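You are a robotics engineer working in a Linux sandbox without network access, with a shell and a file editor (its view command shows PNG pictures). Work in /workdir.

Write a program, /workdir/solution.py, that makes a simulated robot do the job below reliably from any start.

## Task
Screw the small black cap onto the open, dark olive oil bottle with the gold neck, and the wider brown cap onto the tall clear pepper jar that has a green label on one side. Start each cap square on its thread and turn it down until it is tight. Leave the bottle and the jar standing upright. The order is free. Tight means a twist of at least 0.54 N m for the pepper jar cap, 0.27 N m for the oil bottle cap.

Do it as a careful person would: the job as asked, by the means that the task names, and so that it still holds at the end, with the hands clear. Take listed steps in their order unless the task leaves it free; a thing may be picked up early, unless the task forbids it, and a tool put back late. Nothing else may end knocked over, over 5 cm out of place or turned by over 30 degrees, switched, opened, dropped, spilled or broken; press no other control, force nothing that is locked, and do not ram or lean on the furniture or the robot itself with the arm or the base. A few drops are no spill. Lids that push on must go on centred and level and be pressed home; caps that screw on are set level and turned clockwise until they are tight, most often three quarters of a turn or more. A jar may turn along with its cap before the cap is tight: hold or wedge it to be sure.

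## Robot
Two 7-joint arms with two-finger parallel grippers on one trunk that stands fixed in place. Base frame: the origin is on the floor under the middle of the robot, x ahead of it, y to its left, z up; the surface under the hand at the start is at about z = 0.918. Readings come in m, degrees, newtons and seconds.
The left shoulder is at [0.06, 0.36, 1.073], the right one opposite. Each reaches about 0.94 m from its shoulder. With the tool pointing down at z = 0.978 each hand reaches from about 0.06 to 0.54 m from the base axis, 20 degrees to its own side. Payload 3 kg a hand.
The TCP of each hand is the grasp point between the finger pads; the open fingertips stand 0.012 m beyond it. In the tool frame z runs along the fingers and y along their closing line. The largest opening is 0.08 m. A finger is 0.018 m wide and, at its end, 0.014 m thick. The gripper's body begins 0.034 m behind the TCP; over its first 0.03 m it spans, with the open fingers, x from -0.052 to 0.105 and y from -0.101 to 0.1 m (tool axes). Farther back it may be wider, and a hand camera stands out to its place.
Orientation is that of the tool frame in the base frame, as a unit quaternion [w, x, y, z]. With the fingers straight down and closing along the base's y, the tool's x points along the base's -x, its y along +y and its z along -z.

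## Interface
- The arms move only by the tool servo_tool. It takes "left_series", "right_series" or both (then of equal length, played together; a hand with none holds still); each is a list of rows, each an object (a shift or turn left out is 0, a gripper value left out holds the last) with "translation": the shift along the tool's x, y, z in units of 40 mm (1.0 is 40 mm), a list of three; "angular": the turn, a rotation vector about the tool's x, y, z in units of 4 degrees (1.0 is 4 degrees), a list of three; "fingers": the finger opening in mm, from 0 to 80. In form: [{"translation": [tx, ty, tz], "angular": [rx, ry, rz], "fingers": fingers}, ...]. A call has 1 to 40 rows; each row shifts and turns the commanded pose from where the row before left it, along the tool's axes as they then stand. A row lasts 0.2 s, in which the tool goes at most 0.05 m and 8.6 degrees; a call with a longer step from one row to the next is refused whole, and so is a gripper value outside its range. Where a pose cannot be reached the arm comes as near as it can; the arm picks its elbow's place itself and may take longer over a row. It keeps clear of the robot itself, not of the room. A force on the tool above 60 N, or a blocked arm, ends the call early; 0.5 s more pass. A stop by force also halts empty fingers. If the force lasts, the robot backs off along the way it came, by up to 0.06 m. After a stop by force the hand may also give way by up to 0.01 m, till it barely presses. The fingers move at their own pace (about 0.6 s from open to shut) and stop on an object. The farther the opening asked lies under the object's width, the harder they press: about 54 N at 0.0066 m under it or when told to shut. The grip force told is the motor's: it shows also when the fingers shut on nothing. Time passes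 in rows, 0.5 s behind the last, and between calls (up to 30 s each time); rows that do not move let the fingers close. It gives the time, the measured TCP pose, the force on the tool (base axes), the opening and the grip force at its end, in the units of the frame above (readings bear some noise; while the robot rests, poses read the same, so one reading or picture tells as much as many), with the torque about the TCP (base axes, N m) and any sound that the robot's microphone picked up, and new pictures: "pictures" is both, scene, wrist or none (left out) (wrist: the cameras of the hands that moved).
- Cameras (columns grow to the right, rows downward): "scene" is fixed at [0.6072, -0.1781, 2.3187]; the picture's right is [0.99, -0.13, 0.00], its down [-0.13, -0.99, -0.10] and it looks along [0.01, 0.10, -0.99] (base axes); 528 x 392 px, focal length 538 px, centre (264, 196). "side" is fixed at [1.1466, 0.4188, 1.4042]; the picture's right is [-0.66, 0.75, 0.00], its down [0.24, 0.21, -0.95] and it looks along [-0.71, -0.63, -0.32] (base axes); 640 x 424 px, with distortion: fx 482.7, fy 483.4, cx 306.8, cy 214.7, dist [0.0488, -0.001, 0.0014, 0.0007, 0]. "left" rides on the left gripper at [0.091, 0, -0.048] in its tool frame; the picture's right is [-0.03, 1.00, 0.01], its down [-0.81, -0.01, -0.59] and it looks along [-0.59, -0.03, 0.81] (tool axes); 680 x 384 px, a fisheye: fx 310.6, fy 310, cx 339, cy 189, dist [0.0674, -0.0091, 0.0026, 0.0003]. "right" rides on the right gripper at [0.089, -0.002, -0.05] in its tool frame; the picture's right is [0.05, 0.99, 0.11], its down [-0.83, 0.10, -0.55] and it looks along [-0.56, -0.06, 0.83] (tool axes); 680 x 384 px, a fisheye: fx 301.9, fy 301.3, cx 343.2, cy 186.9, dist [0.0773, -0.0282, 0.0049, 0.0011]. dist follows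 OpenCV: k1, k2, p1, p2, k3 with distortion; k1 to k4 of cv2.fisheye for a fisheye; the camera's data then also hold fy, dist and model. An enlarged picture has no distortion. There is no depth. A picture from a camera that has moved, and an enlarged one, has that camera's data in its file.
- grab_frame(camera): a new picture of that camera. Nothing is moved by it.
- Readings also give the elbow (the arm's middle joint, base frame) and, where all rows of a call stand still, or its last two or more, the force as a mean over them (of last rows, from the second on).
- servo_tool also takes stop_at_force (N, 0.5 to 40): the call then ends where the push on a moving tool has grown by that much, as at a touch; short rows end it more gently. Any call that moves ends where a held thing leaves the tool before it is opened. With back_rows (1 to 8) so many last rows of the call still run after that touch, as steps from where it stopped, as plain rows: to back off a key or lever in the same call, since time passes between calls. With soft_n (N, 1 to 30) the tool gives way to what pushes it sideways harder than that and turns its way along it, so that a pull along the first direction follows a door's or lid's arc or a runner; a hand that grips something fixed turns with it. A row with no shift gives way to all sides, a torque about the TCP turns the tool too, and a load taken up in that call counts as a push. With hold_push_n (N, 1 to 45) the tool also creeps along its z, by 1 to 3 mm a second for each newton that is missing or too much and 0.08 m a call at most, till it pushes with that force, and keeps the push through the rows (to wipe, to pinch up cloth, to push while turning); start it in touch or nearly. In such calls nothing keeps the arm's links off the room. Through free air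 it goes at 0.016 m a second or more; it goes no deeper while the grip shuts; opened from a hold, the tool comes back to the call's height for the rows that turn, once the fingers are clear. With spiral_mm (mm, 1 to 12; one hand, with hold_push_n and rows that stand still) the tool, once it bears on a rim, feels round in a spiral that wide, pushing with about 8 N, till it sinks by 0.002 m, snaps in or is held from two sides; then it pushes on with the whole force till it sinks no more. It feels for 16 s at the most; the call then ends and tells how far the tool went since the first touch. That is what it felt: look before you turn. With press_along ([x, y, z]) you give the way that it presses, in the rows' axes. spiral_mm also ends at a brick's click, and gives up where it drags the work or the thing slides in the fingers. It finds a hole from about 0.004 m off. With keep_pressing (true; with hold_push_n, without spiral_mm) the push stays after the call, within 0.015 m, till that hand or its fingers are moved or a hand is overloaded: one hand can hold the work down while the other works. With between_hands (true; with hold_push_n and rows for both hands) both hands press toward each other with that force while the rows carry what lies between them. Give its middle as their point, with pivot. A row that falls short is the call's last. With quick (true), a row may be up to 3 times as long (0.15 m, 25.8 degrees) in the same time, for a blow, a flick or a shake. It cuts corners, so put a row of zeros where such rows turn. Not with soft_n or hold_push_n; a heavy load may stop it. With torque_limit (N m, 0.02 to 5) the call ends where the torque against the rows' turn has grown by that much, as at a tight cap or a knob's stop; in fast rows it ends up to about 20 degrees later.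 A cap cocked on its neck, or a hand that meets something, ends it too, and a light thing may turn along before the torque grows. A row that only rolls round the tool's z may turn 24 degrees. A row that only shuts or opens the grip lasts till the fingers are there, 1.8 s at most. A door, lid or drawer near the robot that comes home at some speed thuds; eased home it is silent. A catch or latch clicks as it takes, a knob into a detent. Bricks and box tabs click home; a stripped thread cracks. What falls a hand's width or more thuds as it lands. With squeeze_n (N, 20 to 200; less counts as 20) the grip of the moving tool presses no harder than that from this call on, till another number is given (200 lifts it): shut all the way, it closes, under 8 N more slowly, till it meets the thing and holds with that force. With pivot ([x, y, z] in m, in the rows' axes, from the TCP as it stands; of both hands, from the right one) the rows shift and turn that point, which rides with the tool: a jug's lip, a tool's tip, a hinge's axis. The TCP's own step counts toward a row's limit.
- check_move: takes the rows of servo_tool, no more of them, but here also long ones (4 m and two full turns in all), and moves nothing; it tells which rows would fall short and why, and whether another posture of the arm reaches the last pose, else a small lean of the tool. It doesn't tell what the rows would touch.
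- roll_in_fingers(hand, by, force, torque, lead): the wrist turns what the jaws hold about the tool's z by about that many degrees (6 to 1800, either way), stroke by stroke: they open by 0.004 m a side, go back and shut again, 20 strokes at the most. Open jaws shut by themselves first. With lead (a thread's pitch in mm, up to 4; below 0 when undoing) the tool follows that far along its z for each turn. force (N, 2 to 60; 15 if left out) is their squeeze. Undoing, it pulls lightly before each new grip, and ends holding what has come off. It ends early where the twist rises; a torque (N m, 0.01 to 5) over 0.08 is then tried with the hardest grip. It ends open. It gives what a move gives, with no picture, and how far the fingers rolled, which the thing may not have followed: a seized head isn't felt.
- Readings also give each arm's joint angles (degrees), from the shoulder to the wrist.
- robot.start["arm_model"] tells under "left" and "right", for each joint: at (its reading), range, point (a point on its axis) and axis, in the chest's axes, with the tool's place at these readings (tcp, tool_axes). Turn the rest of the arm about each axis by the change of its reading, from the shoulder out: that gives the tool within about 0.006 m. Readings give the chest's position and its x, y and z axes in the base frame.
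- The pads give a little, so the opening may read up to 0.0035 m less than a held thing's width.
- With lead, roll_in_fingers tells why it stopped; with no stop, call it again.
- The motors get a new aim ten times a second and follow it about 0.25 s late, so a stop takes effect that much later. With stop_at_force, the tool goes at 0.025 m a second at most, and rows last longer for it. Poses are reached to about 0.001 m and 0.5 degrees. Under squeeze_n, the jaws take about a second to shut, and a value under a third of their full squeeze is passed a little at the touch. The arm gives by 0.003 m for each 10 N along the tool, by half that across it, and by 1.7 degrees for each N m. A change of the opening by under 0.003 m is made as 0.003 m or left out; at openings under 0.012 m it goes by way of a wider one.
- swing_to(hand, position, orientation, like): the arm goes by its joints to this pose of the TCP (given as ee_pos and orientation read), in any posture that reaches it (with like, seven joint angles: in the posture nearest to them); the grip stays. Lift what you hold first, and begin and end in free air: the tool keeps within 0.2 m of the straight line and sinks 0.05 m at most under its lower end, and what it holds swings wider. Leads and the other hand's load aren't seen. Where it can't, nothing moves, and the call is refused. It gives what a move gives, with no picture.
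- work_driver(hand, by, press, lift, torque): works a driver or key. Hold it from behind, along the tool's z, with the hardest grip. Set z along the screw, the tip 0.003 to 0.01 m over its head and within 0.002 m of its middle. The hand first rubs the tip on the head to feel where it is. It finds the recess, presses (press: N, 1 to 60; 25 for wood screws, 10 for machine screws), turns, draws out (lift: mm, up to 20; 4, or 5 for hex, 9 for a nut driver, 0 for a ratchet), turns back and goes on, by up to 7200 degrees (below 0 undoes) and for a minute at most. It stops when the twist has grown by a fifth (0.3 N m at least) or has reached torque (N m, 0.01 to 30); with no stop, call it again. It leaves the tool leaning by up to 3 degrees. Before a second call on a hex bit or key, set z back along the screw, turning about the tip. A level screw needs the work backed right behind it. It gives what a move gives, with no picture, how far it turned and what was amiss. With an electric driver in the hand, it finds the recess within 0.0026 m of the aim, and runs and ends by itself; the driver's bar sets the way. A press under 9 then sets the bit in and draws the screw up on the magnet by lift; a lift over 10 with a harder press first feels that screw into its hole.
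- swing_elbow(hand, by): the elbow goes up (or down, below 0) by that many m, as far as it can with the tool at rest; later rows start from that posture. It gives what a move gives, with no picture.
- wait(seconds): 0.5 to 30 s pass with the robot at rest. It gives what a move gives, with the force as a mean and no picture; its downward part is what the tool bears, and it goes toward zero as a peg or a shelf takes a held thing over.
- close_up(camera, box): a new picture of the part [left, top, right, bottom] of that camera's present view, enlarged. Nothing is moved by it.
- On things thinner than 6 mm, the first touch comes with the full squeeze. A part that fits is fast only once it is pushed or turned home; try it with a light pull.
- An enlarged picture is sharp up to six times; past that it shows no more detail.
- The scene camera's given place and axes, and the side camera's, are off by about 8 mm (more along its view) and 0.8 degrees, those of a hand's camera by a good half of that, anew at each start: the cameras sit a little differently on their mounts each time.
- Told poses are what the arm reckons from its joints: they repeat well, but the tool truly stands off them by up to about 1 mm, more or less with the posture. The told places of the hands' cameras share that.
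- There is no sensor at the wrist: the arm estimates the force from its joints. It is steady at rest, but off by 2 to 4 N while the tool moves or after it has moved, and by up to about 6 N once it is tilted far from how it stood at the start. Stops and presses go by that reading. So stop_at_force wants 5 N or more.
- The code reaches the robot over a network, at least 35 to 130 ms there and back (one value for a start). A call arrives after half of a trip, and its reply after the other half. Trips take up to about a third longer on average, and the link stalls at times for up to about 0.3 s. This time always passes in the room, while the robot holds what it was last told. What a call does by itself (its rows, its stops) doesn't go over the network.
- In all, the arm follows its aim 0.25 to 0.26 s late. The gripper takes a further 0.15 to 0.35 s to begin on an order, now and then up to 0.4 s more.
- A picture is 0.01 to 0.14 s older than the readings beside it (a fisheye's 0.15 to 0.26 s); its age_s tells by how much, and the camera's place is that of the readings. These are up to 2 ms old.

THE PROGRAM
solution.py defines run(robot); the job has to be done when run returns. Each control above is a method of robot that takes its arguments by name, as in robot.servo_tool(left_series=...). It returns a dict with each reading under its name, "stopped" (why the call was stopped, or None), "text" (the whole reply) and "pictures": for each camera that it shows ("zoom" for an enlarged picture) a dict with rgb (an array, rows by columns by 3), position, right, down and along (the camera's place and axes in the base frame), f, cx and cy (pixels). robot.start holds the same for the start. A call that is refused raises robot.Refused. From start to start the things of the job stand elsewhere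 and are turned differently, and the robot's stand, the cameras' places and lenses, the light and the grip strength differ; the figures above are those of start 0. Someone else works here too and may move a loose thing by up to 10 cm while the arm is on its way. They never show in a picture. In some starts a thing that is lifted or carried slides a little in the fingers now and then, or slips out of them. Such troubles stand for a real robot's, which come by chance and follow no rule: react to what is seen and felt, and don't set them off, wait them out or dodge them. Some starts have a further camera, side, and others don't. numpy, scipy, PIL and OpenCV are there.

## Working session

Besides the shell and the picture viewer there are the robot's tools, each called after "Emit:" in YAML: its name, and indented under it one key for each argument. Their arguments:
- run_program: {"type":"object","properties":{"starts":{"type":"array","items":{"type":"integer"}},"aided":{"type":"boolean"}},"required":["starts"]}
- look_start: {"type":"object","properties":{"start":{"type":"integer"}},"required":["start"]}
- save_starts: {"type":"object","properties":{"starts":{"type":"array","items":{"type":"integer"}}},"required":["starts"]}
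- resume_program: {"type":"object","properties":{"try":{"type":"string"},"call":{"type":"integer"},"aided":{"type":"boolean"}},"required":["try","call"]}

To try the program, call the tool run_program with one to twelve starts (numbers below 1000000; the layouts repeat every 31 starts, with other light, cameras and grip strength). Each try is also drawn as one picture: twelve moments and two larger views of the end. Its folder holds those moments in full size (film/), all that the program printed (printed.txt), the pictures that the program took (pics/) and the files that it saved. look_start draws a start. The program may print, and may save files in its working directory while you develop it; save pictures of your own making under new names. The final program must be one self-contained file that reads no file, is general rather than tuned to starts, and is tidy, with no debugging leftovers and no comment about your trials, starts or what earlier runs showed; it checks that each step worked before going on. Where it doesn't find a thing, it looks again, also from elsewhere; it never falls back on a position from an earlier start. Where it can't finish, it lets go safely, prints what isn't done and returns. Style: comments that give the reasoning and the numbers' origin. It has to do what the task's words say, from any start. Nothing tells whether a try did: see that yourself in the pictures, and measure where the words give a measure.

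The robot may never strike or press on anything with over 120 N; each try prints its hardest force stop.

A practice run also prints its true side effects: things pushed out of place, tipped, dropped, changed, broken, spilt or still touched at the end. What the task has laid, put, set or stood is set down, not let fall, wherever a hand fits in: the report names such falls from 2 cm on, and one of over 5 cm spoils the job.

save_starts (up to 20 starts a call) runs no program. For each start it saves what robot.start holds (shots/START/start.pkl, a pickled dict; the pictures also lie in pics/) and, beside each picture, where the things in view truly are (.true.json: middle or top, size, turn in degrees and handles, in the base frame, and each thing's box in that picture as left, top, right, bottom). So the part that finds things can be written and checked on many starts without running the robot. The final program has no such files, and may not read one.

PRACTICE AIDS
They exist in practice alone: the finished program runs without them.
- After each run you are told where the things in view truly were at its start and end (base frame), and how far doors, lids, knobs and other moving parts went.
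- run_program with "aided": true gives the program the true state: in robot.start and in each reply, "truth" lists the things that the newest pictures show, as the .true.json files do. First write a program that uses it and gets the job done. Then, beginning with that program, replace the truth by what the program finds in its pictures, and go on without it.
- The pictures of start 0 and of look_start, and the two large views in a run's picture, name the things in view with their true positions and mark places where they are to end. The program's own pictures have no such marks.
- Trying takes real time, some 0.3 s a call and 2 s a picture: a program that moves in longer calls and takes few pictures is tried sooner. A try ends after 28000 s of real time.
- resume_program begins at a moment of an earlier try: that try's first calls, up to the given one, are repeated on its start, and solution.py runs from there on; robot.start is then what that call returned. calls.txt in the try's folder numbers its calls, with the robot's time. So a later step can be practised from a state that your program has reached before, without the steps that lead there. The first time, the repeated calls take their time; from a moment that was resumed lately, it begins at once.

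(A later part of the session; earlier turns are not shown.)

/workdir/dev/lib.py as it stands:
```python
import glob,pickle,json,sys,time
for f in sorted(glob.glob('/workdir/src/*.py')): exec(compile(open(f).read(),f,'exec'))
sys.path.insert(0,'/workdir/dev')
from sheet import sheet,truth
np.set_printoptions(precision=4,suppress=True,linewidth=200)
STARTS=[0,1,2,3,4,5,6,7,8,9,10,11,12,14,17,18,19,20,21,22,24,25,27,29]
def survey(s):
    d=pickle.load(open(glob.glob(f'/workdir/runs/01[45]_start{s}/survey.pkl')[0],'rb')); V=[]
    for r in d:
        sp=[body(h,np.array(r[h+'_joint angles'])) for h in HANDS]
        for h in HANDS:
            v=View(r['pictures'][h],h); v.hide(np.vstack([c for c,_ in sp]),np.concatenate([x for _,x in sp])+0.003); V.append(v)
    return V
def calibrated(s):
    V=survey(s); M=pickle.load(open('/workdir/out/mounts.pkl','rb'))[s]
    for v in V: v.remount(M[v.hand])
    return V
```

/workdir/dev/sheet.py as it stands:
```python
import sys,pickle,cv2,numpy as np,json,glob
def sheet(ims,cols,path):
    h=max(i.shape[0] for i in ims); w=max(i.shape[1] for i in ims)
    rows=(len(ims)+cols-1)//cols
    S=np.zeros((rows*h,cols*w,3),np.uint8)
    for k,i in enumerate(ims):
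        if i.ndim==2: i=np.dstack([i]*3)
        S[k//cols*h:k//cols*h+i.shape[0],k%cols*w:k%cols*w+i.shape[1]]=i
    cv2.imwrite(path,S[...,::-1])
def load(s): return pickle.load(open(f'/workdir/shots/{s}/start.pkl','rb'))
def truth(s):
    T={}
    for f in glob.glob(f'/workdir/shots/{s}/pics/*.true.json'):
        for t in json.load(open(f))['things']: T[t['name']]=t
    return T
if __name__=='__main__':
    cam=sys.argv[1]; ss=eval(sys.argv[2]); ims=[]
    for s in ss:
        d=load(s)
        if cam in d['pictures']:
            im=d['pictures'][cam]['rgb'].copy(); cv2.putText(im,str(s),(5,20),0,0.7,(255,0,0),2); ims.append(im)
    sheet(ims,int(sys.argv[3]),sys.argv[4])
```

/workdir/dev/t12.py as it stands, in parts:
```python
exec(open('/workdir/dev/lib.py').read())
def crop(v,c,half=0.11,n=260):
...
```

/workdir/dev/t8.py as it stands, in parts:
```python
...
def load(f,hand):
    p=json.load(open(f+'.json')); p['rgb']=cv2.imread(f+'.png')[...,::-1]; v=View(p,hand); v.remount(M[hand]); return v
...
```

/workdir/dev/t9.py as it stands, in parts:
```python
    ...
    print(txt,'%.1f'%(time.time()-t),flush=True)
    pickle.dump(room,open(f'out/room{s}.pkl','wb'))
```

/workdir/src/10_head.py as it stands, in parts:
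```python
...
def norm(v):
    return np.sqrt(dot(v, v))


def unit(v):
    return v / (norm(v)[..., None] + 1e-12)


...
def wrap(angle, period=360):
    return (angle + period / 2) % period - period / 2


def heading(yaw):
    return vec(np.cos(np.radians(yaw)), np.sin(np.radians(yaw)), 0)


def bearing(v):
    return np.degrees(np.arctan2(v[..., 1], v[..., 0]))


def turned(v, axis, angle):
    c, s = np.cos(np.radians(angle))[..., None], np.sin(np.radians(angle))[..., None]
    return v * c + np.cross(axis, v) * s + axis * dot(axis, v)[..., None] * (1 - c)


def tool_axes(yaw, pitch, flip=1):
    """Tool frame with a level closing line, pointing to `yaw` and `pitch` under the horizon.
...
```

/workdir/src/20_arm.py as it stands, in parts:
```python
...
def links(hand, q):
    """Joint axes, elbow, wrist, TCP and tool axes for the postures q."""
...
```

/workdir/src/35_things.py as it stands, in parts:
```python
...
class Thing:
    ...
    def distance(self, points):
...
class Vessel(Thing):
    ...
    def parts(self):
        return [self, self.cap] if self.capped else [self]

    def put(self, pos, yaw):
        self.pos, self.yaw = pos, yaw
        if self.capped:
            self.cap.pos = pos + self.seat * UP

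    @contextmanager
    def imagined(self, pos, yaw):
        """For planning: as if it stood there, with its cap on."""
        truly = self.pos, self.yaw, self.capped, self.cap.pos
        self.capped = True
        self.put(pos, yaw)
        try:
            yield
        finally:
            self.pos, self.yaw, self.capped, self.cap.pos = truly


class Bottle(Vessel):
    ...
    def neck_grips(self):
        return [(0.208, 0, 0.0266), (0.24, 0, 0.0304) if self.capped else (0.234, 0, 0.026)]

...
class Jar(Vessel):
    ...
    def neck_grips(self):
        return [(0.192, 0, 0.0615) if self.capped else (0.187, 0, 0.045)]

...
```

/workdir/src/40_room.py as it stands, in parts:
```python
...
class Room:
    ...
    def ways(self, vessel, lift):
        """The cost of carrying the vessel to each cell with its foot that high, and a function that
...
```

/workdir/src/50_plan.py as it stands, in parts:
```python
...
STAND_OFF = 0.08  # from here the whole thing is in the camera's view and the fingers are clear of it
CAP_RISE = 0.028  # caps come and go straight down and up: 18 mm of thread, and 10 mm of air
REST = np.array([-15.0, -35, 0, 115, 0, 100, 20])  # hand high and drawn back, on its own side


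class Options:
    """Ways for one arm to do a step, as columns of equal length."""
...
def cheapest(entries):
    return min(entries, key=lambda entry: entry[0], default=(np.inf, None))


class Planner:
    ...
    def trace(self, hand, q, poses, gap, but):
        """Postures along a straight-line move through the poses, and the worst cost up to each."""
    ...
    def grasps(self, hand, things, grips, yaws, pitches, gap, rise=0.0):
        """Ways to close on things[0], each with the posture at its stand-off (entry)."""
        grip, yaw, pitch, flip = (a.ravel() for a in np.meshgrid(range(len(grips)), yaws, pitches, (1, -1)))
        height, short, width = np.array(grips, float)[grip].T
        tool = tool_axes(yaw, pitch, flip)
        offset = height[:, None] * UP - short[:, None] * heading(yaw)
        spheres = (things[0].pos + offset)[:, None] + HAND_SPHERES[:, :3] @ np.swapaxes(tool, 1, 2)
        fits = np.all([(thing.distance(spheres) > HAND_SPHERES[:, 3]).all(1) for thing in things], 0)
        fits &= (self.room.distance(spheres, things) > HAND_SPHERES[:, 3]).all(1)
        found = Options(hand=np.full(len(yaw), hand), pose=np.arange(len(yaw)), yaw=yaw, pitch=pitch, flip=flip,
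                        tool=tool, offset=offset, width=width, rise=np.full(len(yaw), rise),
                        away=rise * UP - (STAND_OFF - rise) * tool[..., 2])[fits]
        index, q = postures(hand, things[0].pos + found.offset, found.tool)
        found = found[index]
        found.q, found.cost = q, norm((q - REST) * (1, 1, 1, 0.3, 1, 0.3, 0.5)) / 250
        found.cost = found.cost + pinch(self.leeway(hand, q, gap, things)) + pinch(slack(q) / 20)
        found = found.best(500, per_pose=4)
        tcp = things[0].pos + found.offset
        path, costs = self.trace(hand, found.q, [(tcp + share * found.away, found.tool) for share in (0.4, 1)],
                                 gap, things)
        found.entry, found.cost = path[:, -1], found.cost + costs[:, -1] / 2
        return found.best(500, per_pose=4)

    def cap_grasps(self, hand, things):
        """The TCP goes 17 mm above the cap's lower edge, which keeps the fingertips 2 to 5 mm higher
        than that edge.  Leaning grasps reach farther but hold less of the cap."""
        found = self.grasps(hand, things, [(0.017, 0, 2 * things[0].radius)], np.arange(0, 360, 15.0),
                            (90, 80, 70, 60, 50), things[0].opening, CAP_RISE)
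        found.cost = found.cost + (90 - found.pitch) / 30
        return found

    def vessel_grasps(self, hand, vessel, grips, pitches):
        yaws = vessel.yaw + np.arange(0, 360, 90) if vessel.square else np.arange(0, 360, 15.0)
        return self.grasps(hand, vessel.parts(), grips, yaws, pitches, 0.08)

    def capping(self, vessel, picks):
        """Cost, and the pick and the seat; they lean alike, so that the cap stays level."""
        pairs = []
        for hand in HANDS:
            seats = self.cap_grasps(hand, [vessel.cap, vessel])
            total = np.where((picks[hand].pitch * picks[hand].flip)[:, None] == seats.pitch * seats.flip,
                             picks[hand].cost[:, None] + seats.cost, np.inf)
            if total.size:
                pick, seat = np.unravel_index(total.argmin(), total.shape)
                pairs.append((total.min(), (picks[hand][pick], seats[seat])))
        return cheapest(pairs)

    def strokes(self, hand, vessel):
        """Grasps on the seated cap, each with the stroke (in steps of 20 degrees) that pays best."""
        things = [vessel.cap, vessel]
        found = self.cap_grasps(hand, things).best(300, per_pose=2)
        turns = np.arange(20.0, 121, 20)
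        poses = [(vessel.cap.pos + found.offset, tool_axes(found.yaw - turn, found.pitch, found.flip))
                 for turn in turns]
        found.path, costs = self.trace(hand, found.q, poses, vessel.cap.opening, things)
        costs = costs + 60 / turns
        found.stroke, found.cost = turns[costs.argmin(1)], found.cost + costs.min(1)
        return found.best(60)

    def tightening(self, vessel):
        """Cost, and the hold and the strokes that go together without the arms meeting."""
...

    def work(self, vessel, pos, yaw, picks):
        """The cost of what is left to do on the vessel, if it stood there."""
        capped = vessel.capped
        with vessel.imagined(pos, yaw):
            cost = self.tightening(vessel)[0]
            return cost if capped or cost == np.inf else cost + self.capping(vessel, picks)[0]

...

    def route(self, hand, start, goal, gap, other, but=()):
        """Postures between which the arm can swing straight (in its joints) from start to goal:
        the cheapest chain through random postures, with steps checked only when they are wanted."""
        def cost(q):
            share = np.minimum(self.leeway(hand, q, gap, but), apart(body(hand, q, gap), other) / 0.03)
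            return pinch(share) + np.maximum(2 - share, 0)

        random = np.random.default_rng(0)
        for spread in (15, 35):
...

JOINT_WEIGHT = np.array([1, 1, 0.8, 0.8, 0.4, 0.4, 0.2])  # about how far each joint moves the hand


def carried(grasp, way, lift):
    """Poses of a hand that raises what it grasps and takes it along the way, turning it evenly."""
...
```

```bash
cd /workdir && python - <<'E'
s=open('/workdir/src/50_plan.py').read()
s=s.replace('''        found.q, found.cost = q, norm((q - REST) * (1, 1, 1, 0.3, 1, 0.3, 0.5)) / 250
''','''        crossing = np.maximum(links(hand, q)[2] @ (0, MIRROR[hand][1], 0) + 0.1, 0)  # of the wrist
        found.q, found.cost = q, 2 * crossing + norm((q - REST) * JOINT_WEIGHT) / 250
''')
a=s.index("    def capping("); b=s.index("    def strokes(")
s=s[:a]+'''    def capping(self, vessel):
        """Cost, and the pick and the seat; they lean alike, so that the cap stays level."""
        pairs = []
        for hand in HANDS:
            picks = self.cap_grasps(hand, [vessel.cap])
            with vessel.imagined(vessel.pos, vessel.yaw, capped=True):
                seats = self.cap_grasps(hand, [vessel.cap, vessel])
            total = np.where((picks.pitch * picks.flip)[:, None] == seats.pitch * seats.flip,
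                             picks.cost[:, None] + seats.cost, np.inf)
            if total.size:
                pick, seat = np.unravel_index(total.argmin(), total.shape)
                pairs.append((total.min(), (picks[pick], seats[seat])))
        return cheapest(pairs)

'''+s[b:]
a=s.index("    def work("); b=s.index("    def route(")
s=s[:a]+'''    def work(self, vessel, to_beat=np.inf):
        """The cost of what is left to do on the vessel where it stands."""
        cost = 0 if vessel.capped else self.capping(vessel)[0]
        with vessel.imagined(vessel.pos, vessel.yaw, capped=True):
            return cost if vessel.tight or cost >= to_beat else cost + self.tightening(vessel)[0]

    def lifts(self, vessel):
        """Grasps to carry the vessel by; hung from its neck it keeps itself upright."""
        found = {hand: self.vessel_grasps(hand, vessel, vessel.neck_grips() + vessel.body_grips[-1:],
                                          (90, 75, 60, 45, 30, 15, 5)) for hand in HANDS}
        for grasps in found.values():
            grasps.cost = grasps.cost + 2 * (grasps.offset[:, 2] < 0.16)
        return {hand: grasps.best(200, per_pose=3) for hand, grasps in found.items() if len(grasps)}

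    def carrying(self, vessel, lifts, way, lift, yaw):
        """Cost, and the grasp that takes the vessel along the way and leaves it at that yaw."""
        best = []
        for hand, found in lifts.items():
            swing = np.diff(bearing(way[[0, -1]] - SHOULDER * MIRROR[hand]))
            turns = wrap(np.array([yaw - vessel.yaw]) if vessel.square else swing + (0, -40, 40))
            found = found[np.tile(np.arange(len(found)), len(turns))]
            found.turn = np.repeat(turns, len(found) // len(turns))
            poses = carried(found, way, lift)
            end, tool = poses[-1][0] - lift * UP, poses[-1][1]
            poses += [(end - back * tool[..., 2], tool) for back in (0, 0.4 * STAND_OFF, STAND_OFF)]
            path, costs = self.trace(hand, found.q, poses, 0.08, vessel.parts())
            found.exit, total = path[:, -1], found.cost / 2 + costs[:, -1] + abs(found.turn) / 200
            best.append((total.min(), found[total.argmin()]))
        return cheapest(best)

    def moving(self, vessel, wish, to_beat=np.inf):
        """Cost (with the work there) and the carry to one of the free cells that `wish` rates lowest."""
        room, lifts, best, work = self.room, self.lifts(vessel), (to_beat, None), {}
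        free = np.minimum(room.bare + 0.01, room.distance(room.cells, vessel.parts())) > vessel.radius + 0.02
        for lift in LIFTS if lifts else ():
            toll, way = room.ways(vessel, lift)
            rating = np.where(free & (toll < 1000), wish + toll, np.inf)
            for _ in range(8):
                cell = np.unravel_index(rating.argmin(), rating.shape)
                place = room.cells[cell]
                fixed = 4 + 30 * lift + toll[cell] / 2  # 4 for the risk of any carrying, there and back
                if rating[cell] == np.inf or fixed + 2 > best[0]:
                    break
                rating[norm(room.cells - place) < 0.07] = np.inf
                for turn in (0, -30, 30) if vessel.square else (0,):
                    if (cell, turn) not in work:
                        with vessel.imagined(place, vessel.yaw + turn, vessel.capped):
                            work[cell, turn] = self.work(vessel, best[0] - fixed - 1)
                    if fixed + work[cell, turn] < best[0]:
                        cost, grasp = self.carrying(vessel, lifts, way(place), lift, vessel.yaw + turn)
                        best = cheapest([best, (fixed + work[cell, turn] + cost, (grasp, way(place), lift))])
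                if best[0] < fixed + 4:  # no other spot could be much better
                    return best
        return best

    def fetching(self, vessel):
        """Cost of finishing the vessel, and the carry to a better spot (None: it can stay)."""
        here = self.work(vessel)
        if here < 7:
            return here, None
        # One hand has to point down there (0.72 m at most), the other sideways (0.9 m); the palms
        # need 0.15 m all round, and so does the hand that fetches the cap.
        cells = self.room.cells
        near, far = np.sort([norm((cells - SHOULDER * MIRROR[hand])[..., :2]) for hand in HANDS], 0)
        lacks = [near - 0.66, far - 0.8, 0.45 - cells[..., 0], 0.13 - norm(cells - vessel.cap.pos),
                 0.19 - self.room.distance(cells + 0.17 * UP, vessel.parts())]
        return self.moving(vessel, 20 * np.maximum(lacks, 0).sum(0), here)

    def parking(self, vessel, other):
        """Cost and the carry that takes a finished vessel well out of the other one's way."""
        cells = self.room.cells
        lacks = [0.35 - norm(cells - place) for place in (other.pos, other.cap.pos)]
        return self.moving(vessel, 20 * np.maximum(lacks, 0).sum(0))

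    def returning(self, vessel):
        """Cost and the carry home.  That is the tight end, so the carry is planned from there and
        turned round; up to 15 mm more room is taken there, which is well within the 5 cm allowed."""
        (place, yaw), now, now_yaw, best = vessel.home, vessel.pos, vessel.yaw, []
        places = place + np.vstack([(0, 0, 0), 0.015 * heading(np.arange(0, 360, 30.0))])
        gaps = self.room.distance(places + 0.03 * UP, vessel.parts()) - vessel.radius
        for place in (places[np.minimum(gaps, 0.03).argmax()], place, place + 0.02 * unit(now - place)):
            with vessel.imagined(place, yaw, vessel.capped):
                lifts = self.lifts(vessel)
                for lift in LIFTS:
                    toll, way = self.room.ways(vessel, lift)
                    fixed = 30 * lift + toll[self.room.cell(now)] / 2
                    if fixed < min(500, cheapest(best)[0]):
                        cost, grasp = self.carrying(vessel, lifts, way(now), lift, now_yaw)
                        best.append((fixed + cost, (grasp, way(now)[::-1], lift)))
            if cheapest(best)[0] < 3:
                break
        cost, carry = cheapest(best)
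        if cost < np.inf:
            grasp = carry[0]
            grasp.yaw, grasp.turn, grasp.entry = grasp.yaw + grasp.turn, -grasp.turn, grasp.exit
            grasp.offset, grasp.away = (turned(v, UP, -grasp.turn) for v in (grasp.offset, grasp.away))
            grasp.tool = tool_axes(grasp.yaw, grasp.pitch, grasp.flip)
        return cost, carry

'''+s[b:]
s=s.replace('''JOINT_WEIGHT = np.array([1, 1, 0.8, 0.8, 0.4, 0.4, 0.2])  # about how far each joint moves the hand


''','')
s=s.replace('''on its own side
''','''on its own side
JOINT_WEIGHT = np.array([1, 1, 0.8, 0.8, 0.4, 0.4, 0.2])  # about how far each joint moves the hand
LIFTS = (0.012, 0.04, 0.07, 0.14)  # over nothing, caps, a board, food; low is best, should it slip
''')
open('/workdir/src/50_plan.py','w').write(s)
s=open('/workdir/src/35_things.py').read()
s=s.replace('''    def imagined(self, pos, yaw):
        """For planning: as if it stood there, with its cap on."""''','''    def imagined(self, pos, yaw, capped):
        """For planning: as if it stood there."""''').replace("        self.capped = True\n        self.put","        self.capped = capped\n        self.put")
open('/workdir/src/35_things.py','w').write(s)
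E
cat > dev/t13.py <<'E'
exec(open('/workdir/dev/lib.py').read())
def g(o): return '%s y%.0f p%.0f f%d h%.3f c%.1f'%(o.hand[0],wrap(o.yaw),o.pitch,o.flip,o.offset[2],o.cost)
def mv(v,c,carry):
    gr,way,lift=carry; v.put(way[-1],v.yaw+gr.turn); return f' MOVE {v.name[:3]} {c:.1f} {way[-1][:2].round(2)} l{lift} [{g(gr)}]'
for s in eval(sys.argv[1]):
    room=pickle.load(open(f'out/room{s}.pkl','rb')); P=Planner(room); t=time.time(); vs=room.things[:2]
    for v in vs: v.home=(v.pos,v.yaw)
    txt=f'{s:2d}'; away=[]
    plans=sorted([(*P.fetching(v),v) for v in vs],key=lambda p:p[0])
    for k,(c,carry,v) in enumerate(plans):
        if k:
            c,carry=P.fetching(v)
            if away:
                a=away[0]
                with a.imagined(*a.home,True): c2,carry2=P.fetching(v)
                if c2<c+1: c,carry=c2,carry2; away=[]; txt+=mv(a,*P.returning(a))
        if c==np.inf: txt+=' FAIL '+v.name; continue
        if carry: txt+=mv(v,c,carry); away.append(v)
        c2,ps=P.capping(v); v.capped=True; v.put(v.pos,v.yaw); c,(ho,tu)=P.tightening(v); v.tight=True
        txt+=f' <{v.name[:3]} cap {c2:.1f}{ps[0].hand[0]}{ps[0].pitch} | {c:.1f} {ho.hand[0]}{wrap(ho.yaw):.0f} p{tu.pitch} {tu.stroke:.0f}>'
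    for a in away[::-1]:
        c,carry=P.returning(a); txt+=mv(a,c,carry) if c<np.inf else ' NOBACK'
    print(txt,'%.0fs'%(time.time()-t),flush=True)
E
export OMP_NUM_THREADS=1 OPENBLAS_NUM_THREADS=1
python dev/t13.py "STARTS[:12]" > out/1.txt 2>&1 & python dev/t13.py "STARTS[12:]" > out/2.txt 2>&1; wait; cat out/1.txt out/2.txt | sed 's/\[[lr] y[^]]*\]//g'
```

```text
 0 <oil cap 0.8r90 | 2.2 l-90 p90 40> MOVE pep 8.3 [0.56 0.02] l0.012  <pep cap 1.4l80 | 1.9 l-121 p90 120> MOVE pep 1.8 [ 0.79 -0.12] l0.012  10s
 1 <oil cap 0.4l90 | 1.2 l-120 p90 120> MOVE pep 12.4 [0.58 0.  ] l0.012  <pep cap 5.7l70 | 1.8 l-118 p90 120> MOVE pep 0.9 [ 0.68 -0.07] l0.012  29s
 2 <oil cap 0.7l90 | 1.0 l-105 p90 120> <pep cap 1.0l90 | 2.3 l-121 p90 120> 3s
 3 <oil cap 1.3l90 | 1.4 l-60 p90 120> MOVE pep 7.8 [0.45 0.04] l0.012  <pep cap 3.2l70 | 2.0 l-167 p90 80> MOVE pep 0.6 [ 0.52 -0.04] l0.012  28s
 4 MOVE oil 10.0 [0.72 0.09] l0.012  <oil cap 3.1r60 | 1.7 r105 p80 100> MOVE oil 1.2 [0.96 0.2 ] l0.012  MOVE pep 12.1 [0.75 0.04] l0.04  <pep cap 1.6l80 | 3.0 r81 p70 40> MOVE pep 2.3 [0.72 0.36] l0.012  32s
 5 <oil cap 0.7l90 | 0.9 l-135 p90 120> <pep cap 0.8r90 | 3.3 l-76 p70 40> 3s
 6 <oil cap 0.6l90 | 1.0 l-120 p90 120> MOVE pep 8.6 [0.47 0.18] l0.012  <pep cap 0.5l90 | 2.4 l-112 p90 120> MOVE pep 1.1 [ 0.59 -0.13] l0.012  11s
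 7 MOVE oil 7.9 [0.68 0.25] l0.012  <oil cap 1.0l90 | 2.1 r75 p90 120> MOVE oil 0.8 [0.94 0.23] l0.012  MOVE pep 12.3 [ 0.62 -0.15] l0.07  <pep cap 1.7l80 | 2.6 r130 p80 80> MOVE pep 4.3 [0.64 0.58] l0.07  45s
 8 MOVE pep 9.1 [0.7  0.08] l0.012  <pep cap 0.6l90 | 3.6 r68 p90 120> MOVE pep 1.1 [0.81 0.31] l0.012  MOVE oil 9.6 [ 0.63 -0.03] l0.04  <oil cap 1.2l90 | 1.2 l-120 p90 120> MOVE oil 2.7 [0.68 0.56] l0.04  29s
 9 <oil cap 0.8l90 | 1.0 l-120 p90 120> <pep cap 1.8l80 | 4.4 l-134 p90 40> 2s
10 MOVE pep 9.1 [0.5  0.21] l0.012  <pep cap 2.5l70 | 1.9 r125 p90 120> MOVE oil 14.0 [0.69 0.17] l0.012  <oil cap 0.5l90 | 1.4 r90 p90 120> MOVE oil 1.7 [0.91 0.12] l0.012  MOVE pep 0.7 [0.81 0.22] l0.012  28s
11 <pep cap 1.5l80 | 3.2 l-75 p90 40> <oil cap 1.8l80 | 3.0 l-15 p80 60> 2s
12 MOVE oil 8.9 [ 0.75 -0.16] l0.012  <oil cap 1.6r80 | 1.9 l-60 p80 120> <pep cap 1.0l90 | 6.1 r52 p80 80> MOVE oil 1.2 [0.85 0.19] l0.012  24s
14 MOVE oil 8.0 [0.69 0.13] l0.012  <oil cap 1.9l80 | 1.2 r105 p90 120> MOVE oil 0.8 [0.88 0.14] l0.012  MOVE pep 13.5 [0.77 0.  ] l0.07  <pep cap 2.5l70 | 3.6 r95 p60 40> MOVE pep 2.9 [0.74 0.46] l0.07  29s
17 <oil cap 3.6l60 | 2.1 l-30 p80 80> MOVE pep 8.5 [0.67 0.11] l0.012  <pep cap 1.7l80 | 1.9 r72 p90 120> MOVE pep 0.9 [0.86 0.03] l0.012  9s
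18 MOVE pep 10.0 [ 0.76 -0.1 ] l0.04  <pep cap 3.9l60 | 6.5 l-98 p50 40> MOVE pep 1.3 [0.76 0.5 ] l0.012  MOVE oil 10.2 [0.71 0.23] l0.012  <oil cap 3.3l60 | 2.2 r90 p90 80> MOVE oil 0.7 [0.89 0.15] l0.012  19s
19 <oil cap 0.5l90 | 1.3 r0 p90 120> MOVE pep 8.7 [0.45 0.31] l0.012  <pep cap 3.4l60 | 2.3 r81 p90 120> MOVE pep 1.3 [ 0.58 -0.1 ] l0.012  9s
20 <oil cap 0.6l90 | 1.1 l-120 p90 120> MOVE pep 11.6 [0.53 0.24] l0.07  <pep cap 0.6l90 | 2.1 r34 p90 80> MOVE pep 2.3 [ 0.55 -0.11] l0.04  50s
21 MOVE oil 8.9 [ 0.63 -0.21] l0.04  <oil cap 1.3r80 | 1.8 l-120 p90 120> MOVE oil 0.9 [0.91 0.07] l0.012  MOVE pep 9.9 [ 0.71 -0.05] l0.012  <pep cap 2.0l80 | 2.7 r102 p70 60> MOVE pep 0.9 [0.72 0.23] l0.012  41s
22 <pep cap 0.7l90 | 3.5 r77 p90 40> MOVE oil 12.9 [ 0.68 -0.12] l0.14  <oil cap 2.4l70 | 1.8 l-105 p90 120> MOVE oil 4.7 [0.68 0.39] l0.14  31s
24 <oil cap 0.7l90 | 1.1 l-105 p90 100> MOVE pep 8.2 [0.62 0.2 ] l0.012  <pep cap 3.3l90 | 2.0 r25 p90 100> MOVE pep 0.9 [ 0.68 -0.06] l0.012  31s
25 <oil cap 1.5l80 | 2.8 r75 p90 80> MOVE pep 13.0 [0.7  0.04] l0.14  <pep cap 1.7l90 | 2.5 r90 p70 80> MOVE pep 4.6 [0.65 0.42] l0.14  40s
27 <oil cap 0.8l90 | 1.3 r15 p90 120> MOVE pep 8.7 [ 0.52 -0.01] l0.012  <pep cap 1.9l80 | 2.1 r-14 p90 80> MOVE pep 0.7 [ 0.46 -0.09] l0.012  14s
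29 <oil cap 0.5l90 | 1.1 l-120 p90 120> <pep cap 1.7r80 | 6.2 l-137 p50 60> 8s
```

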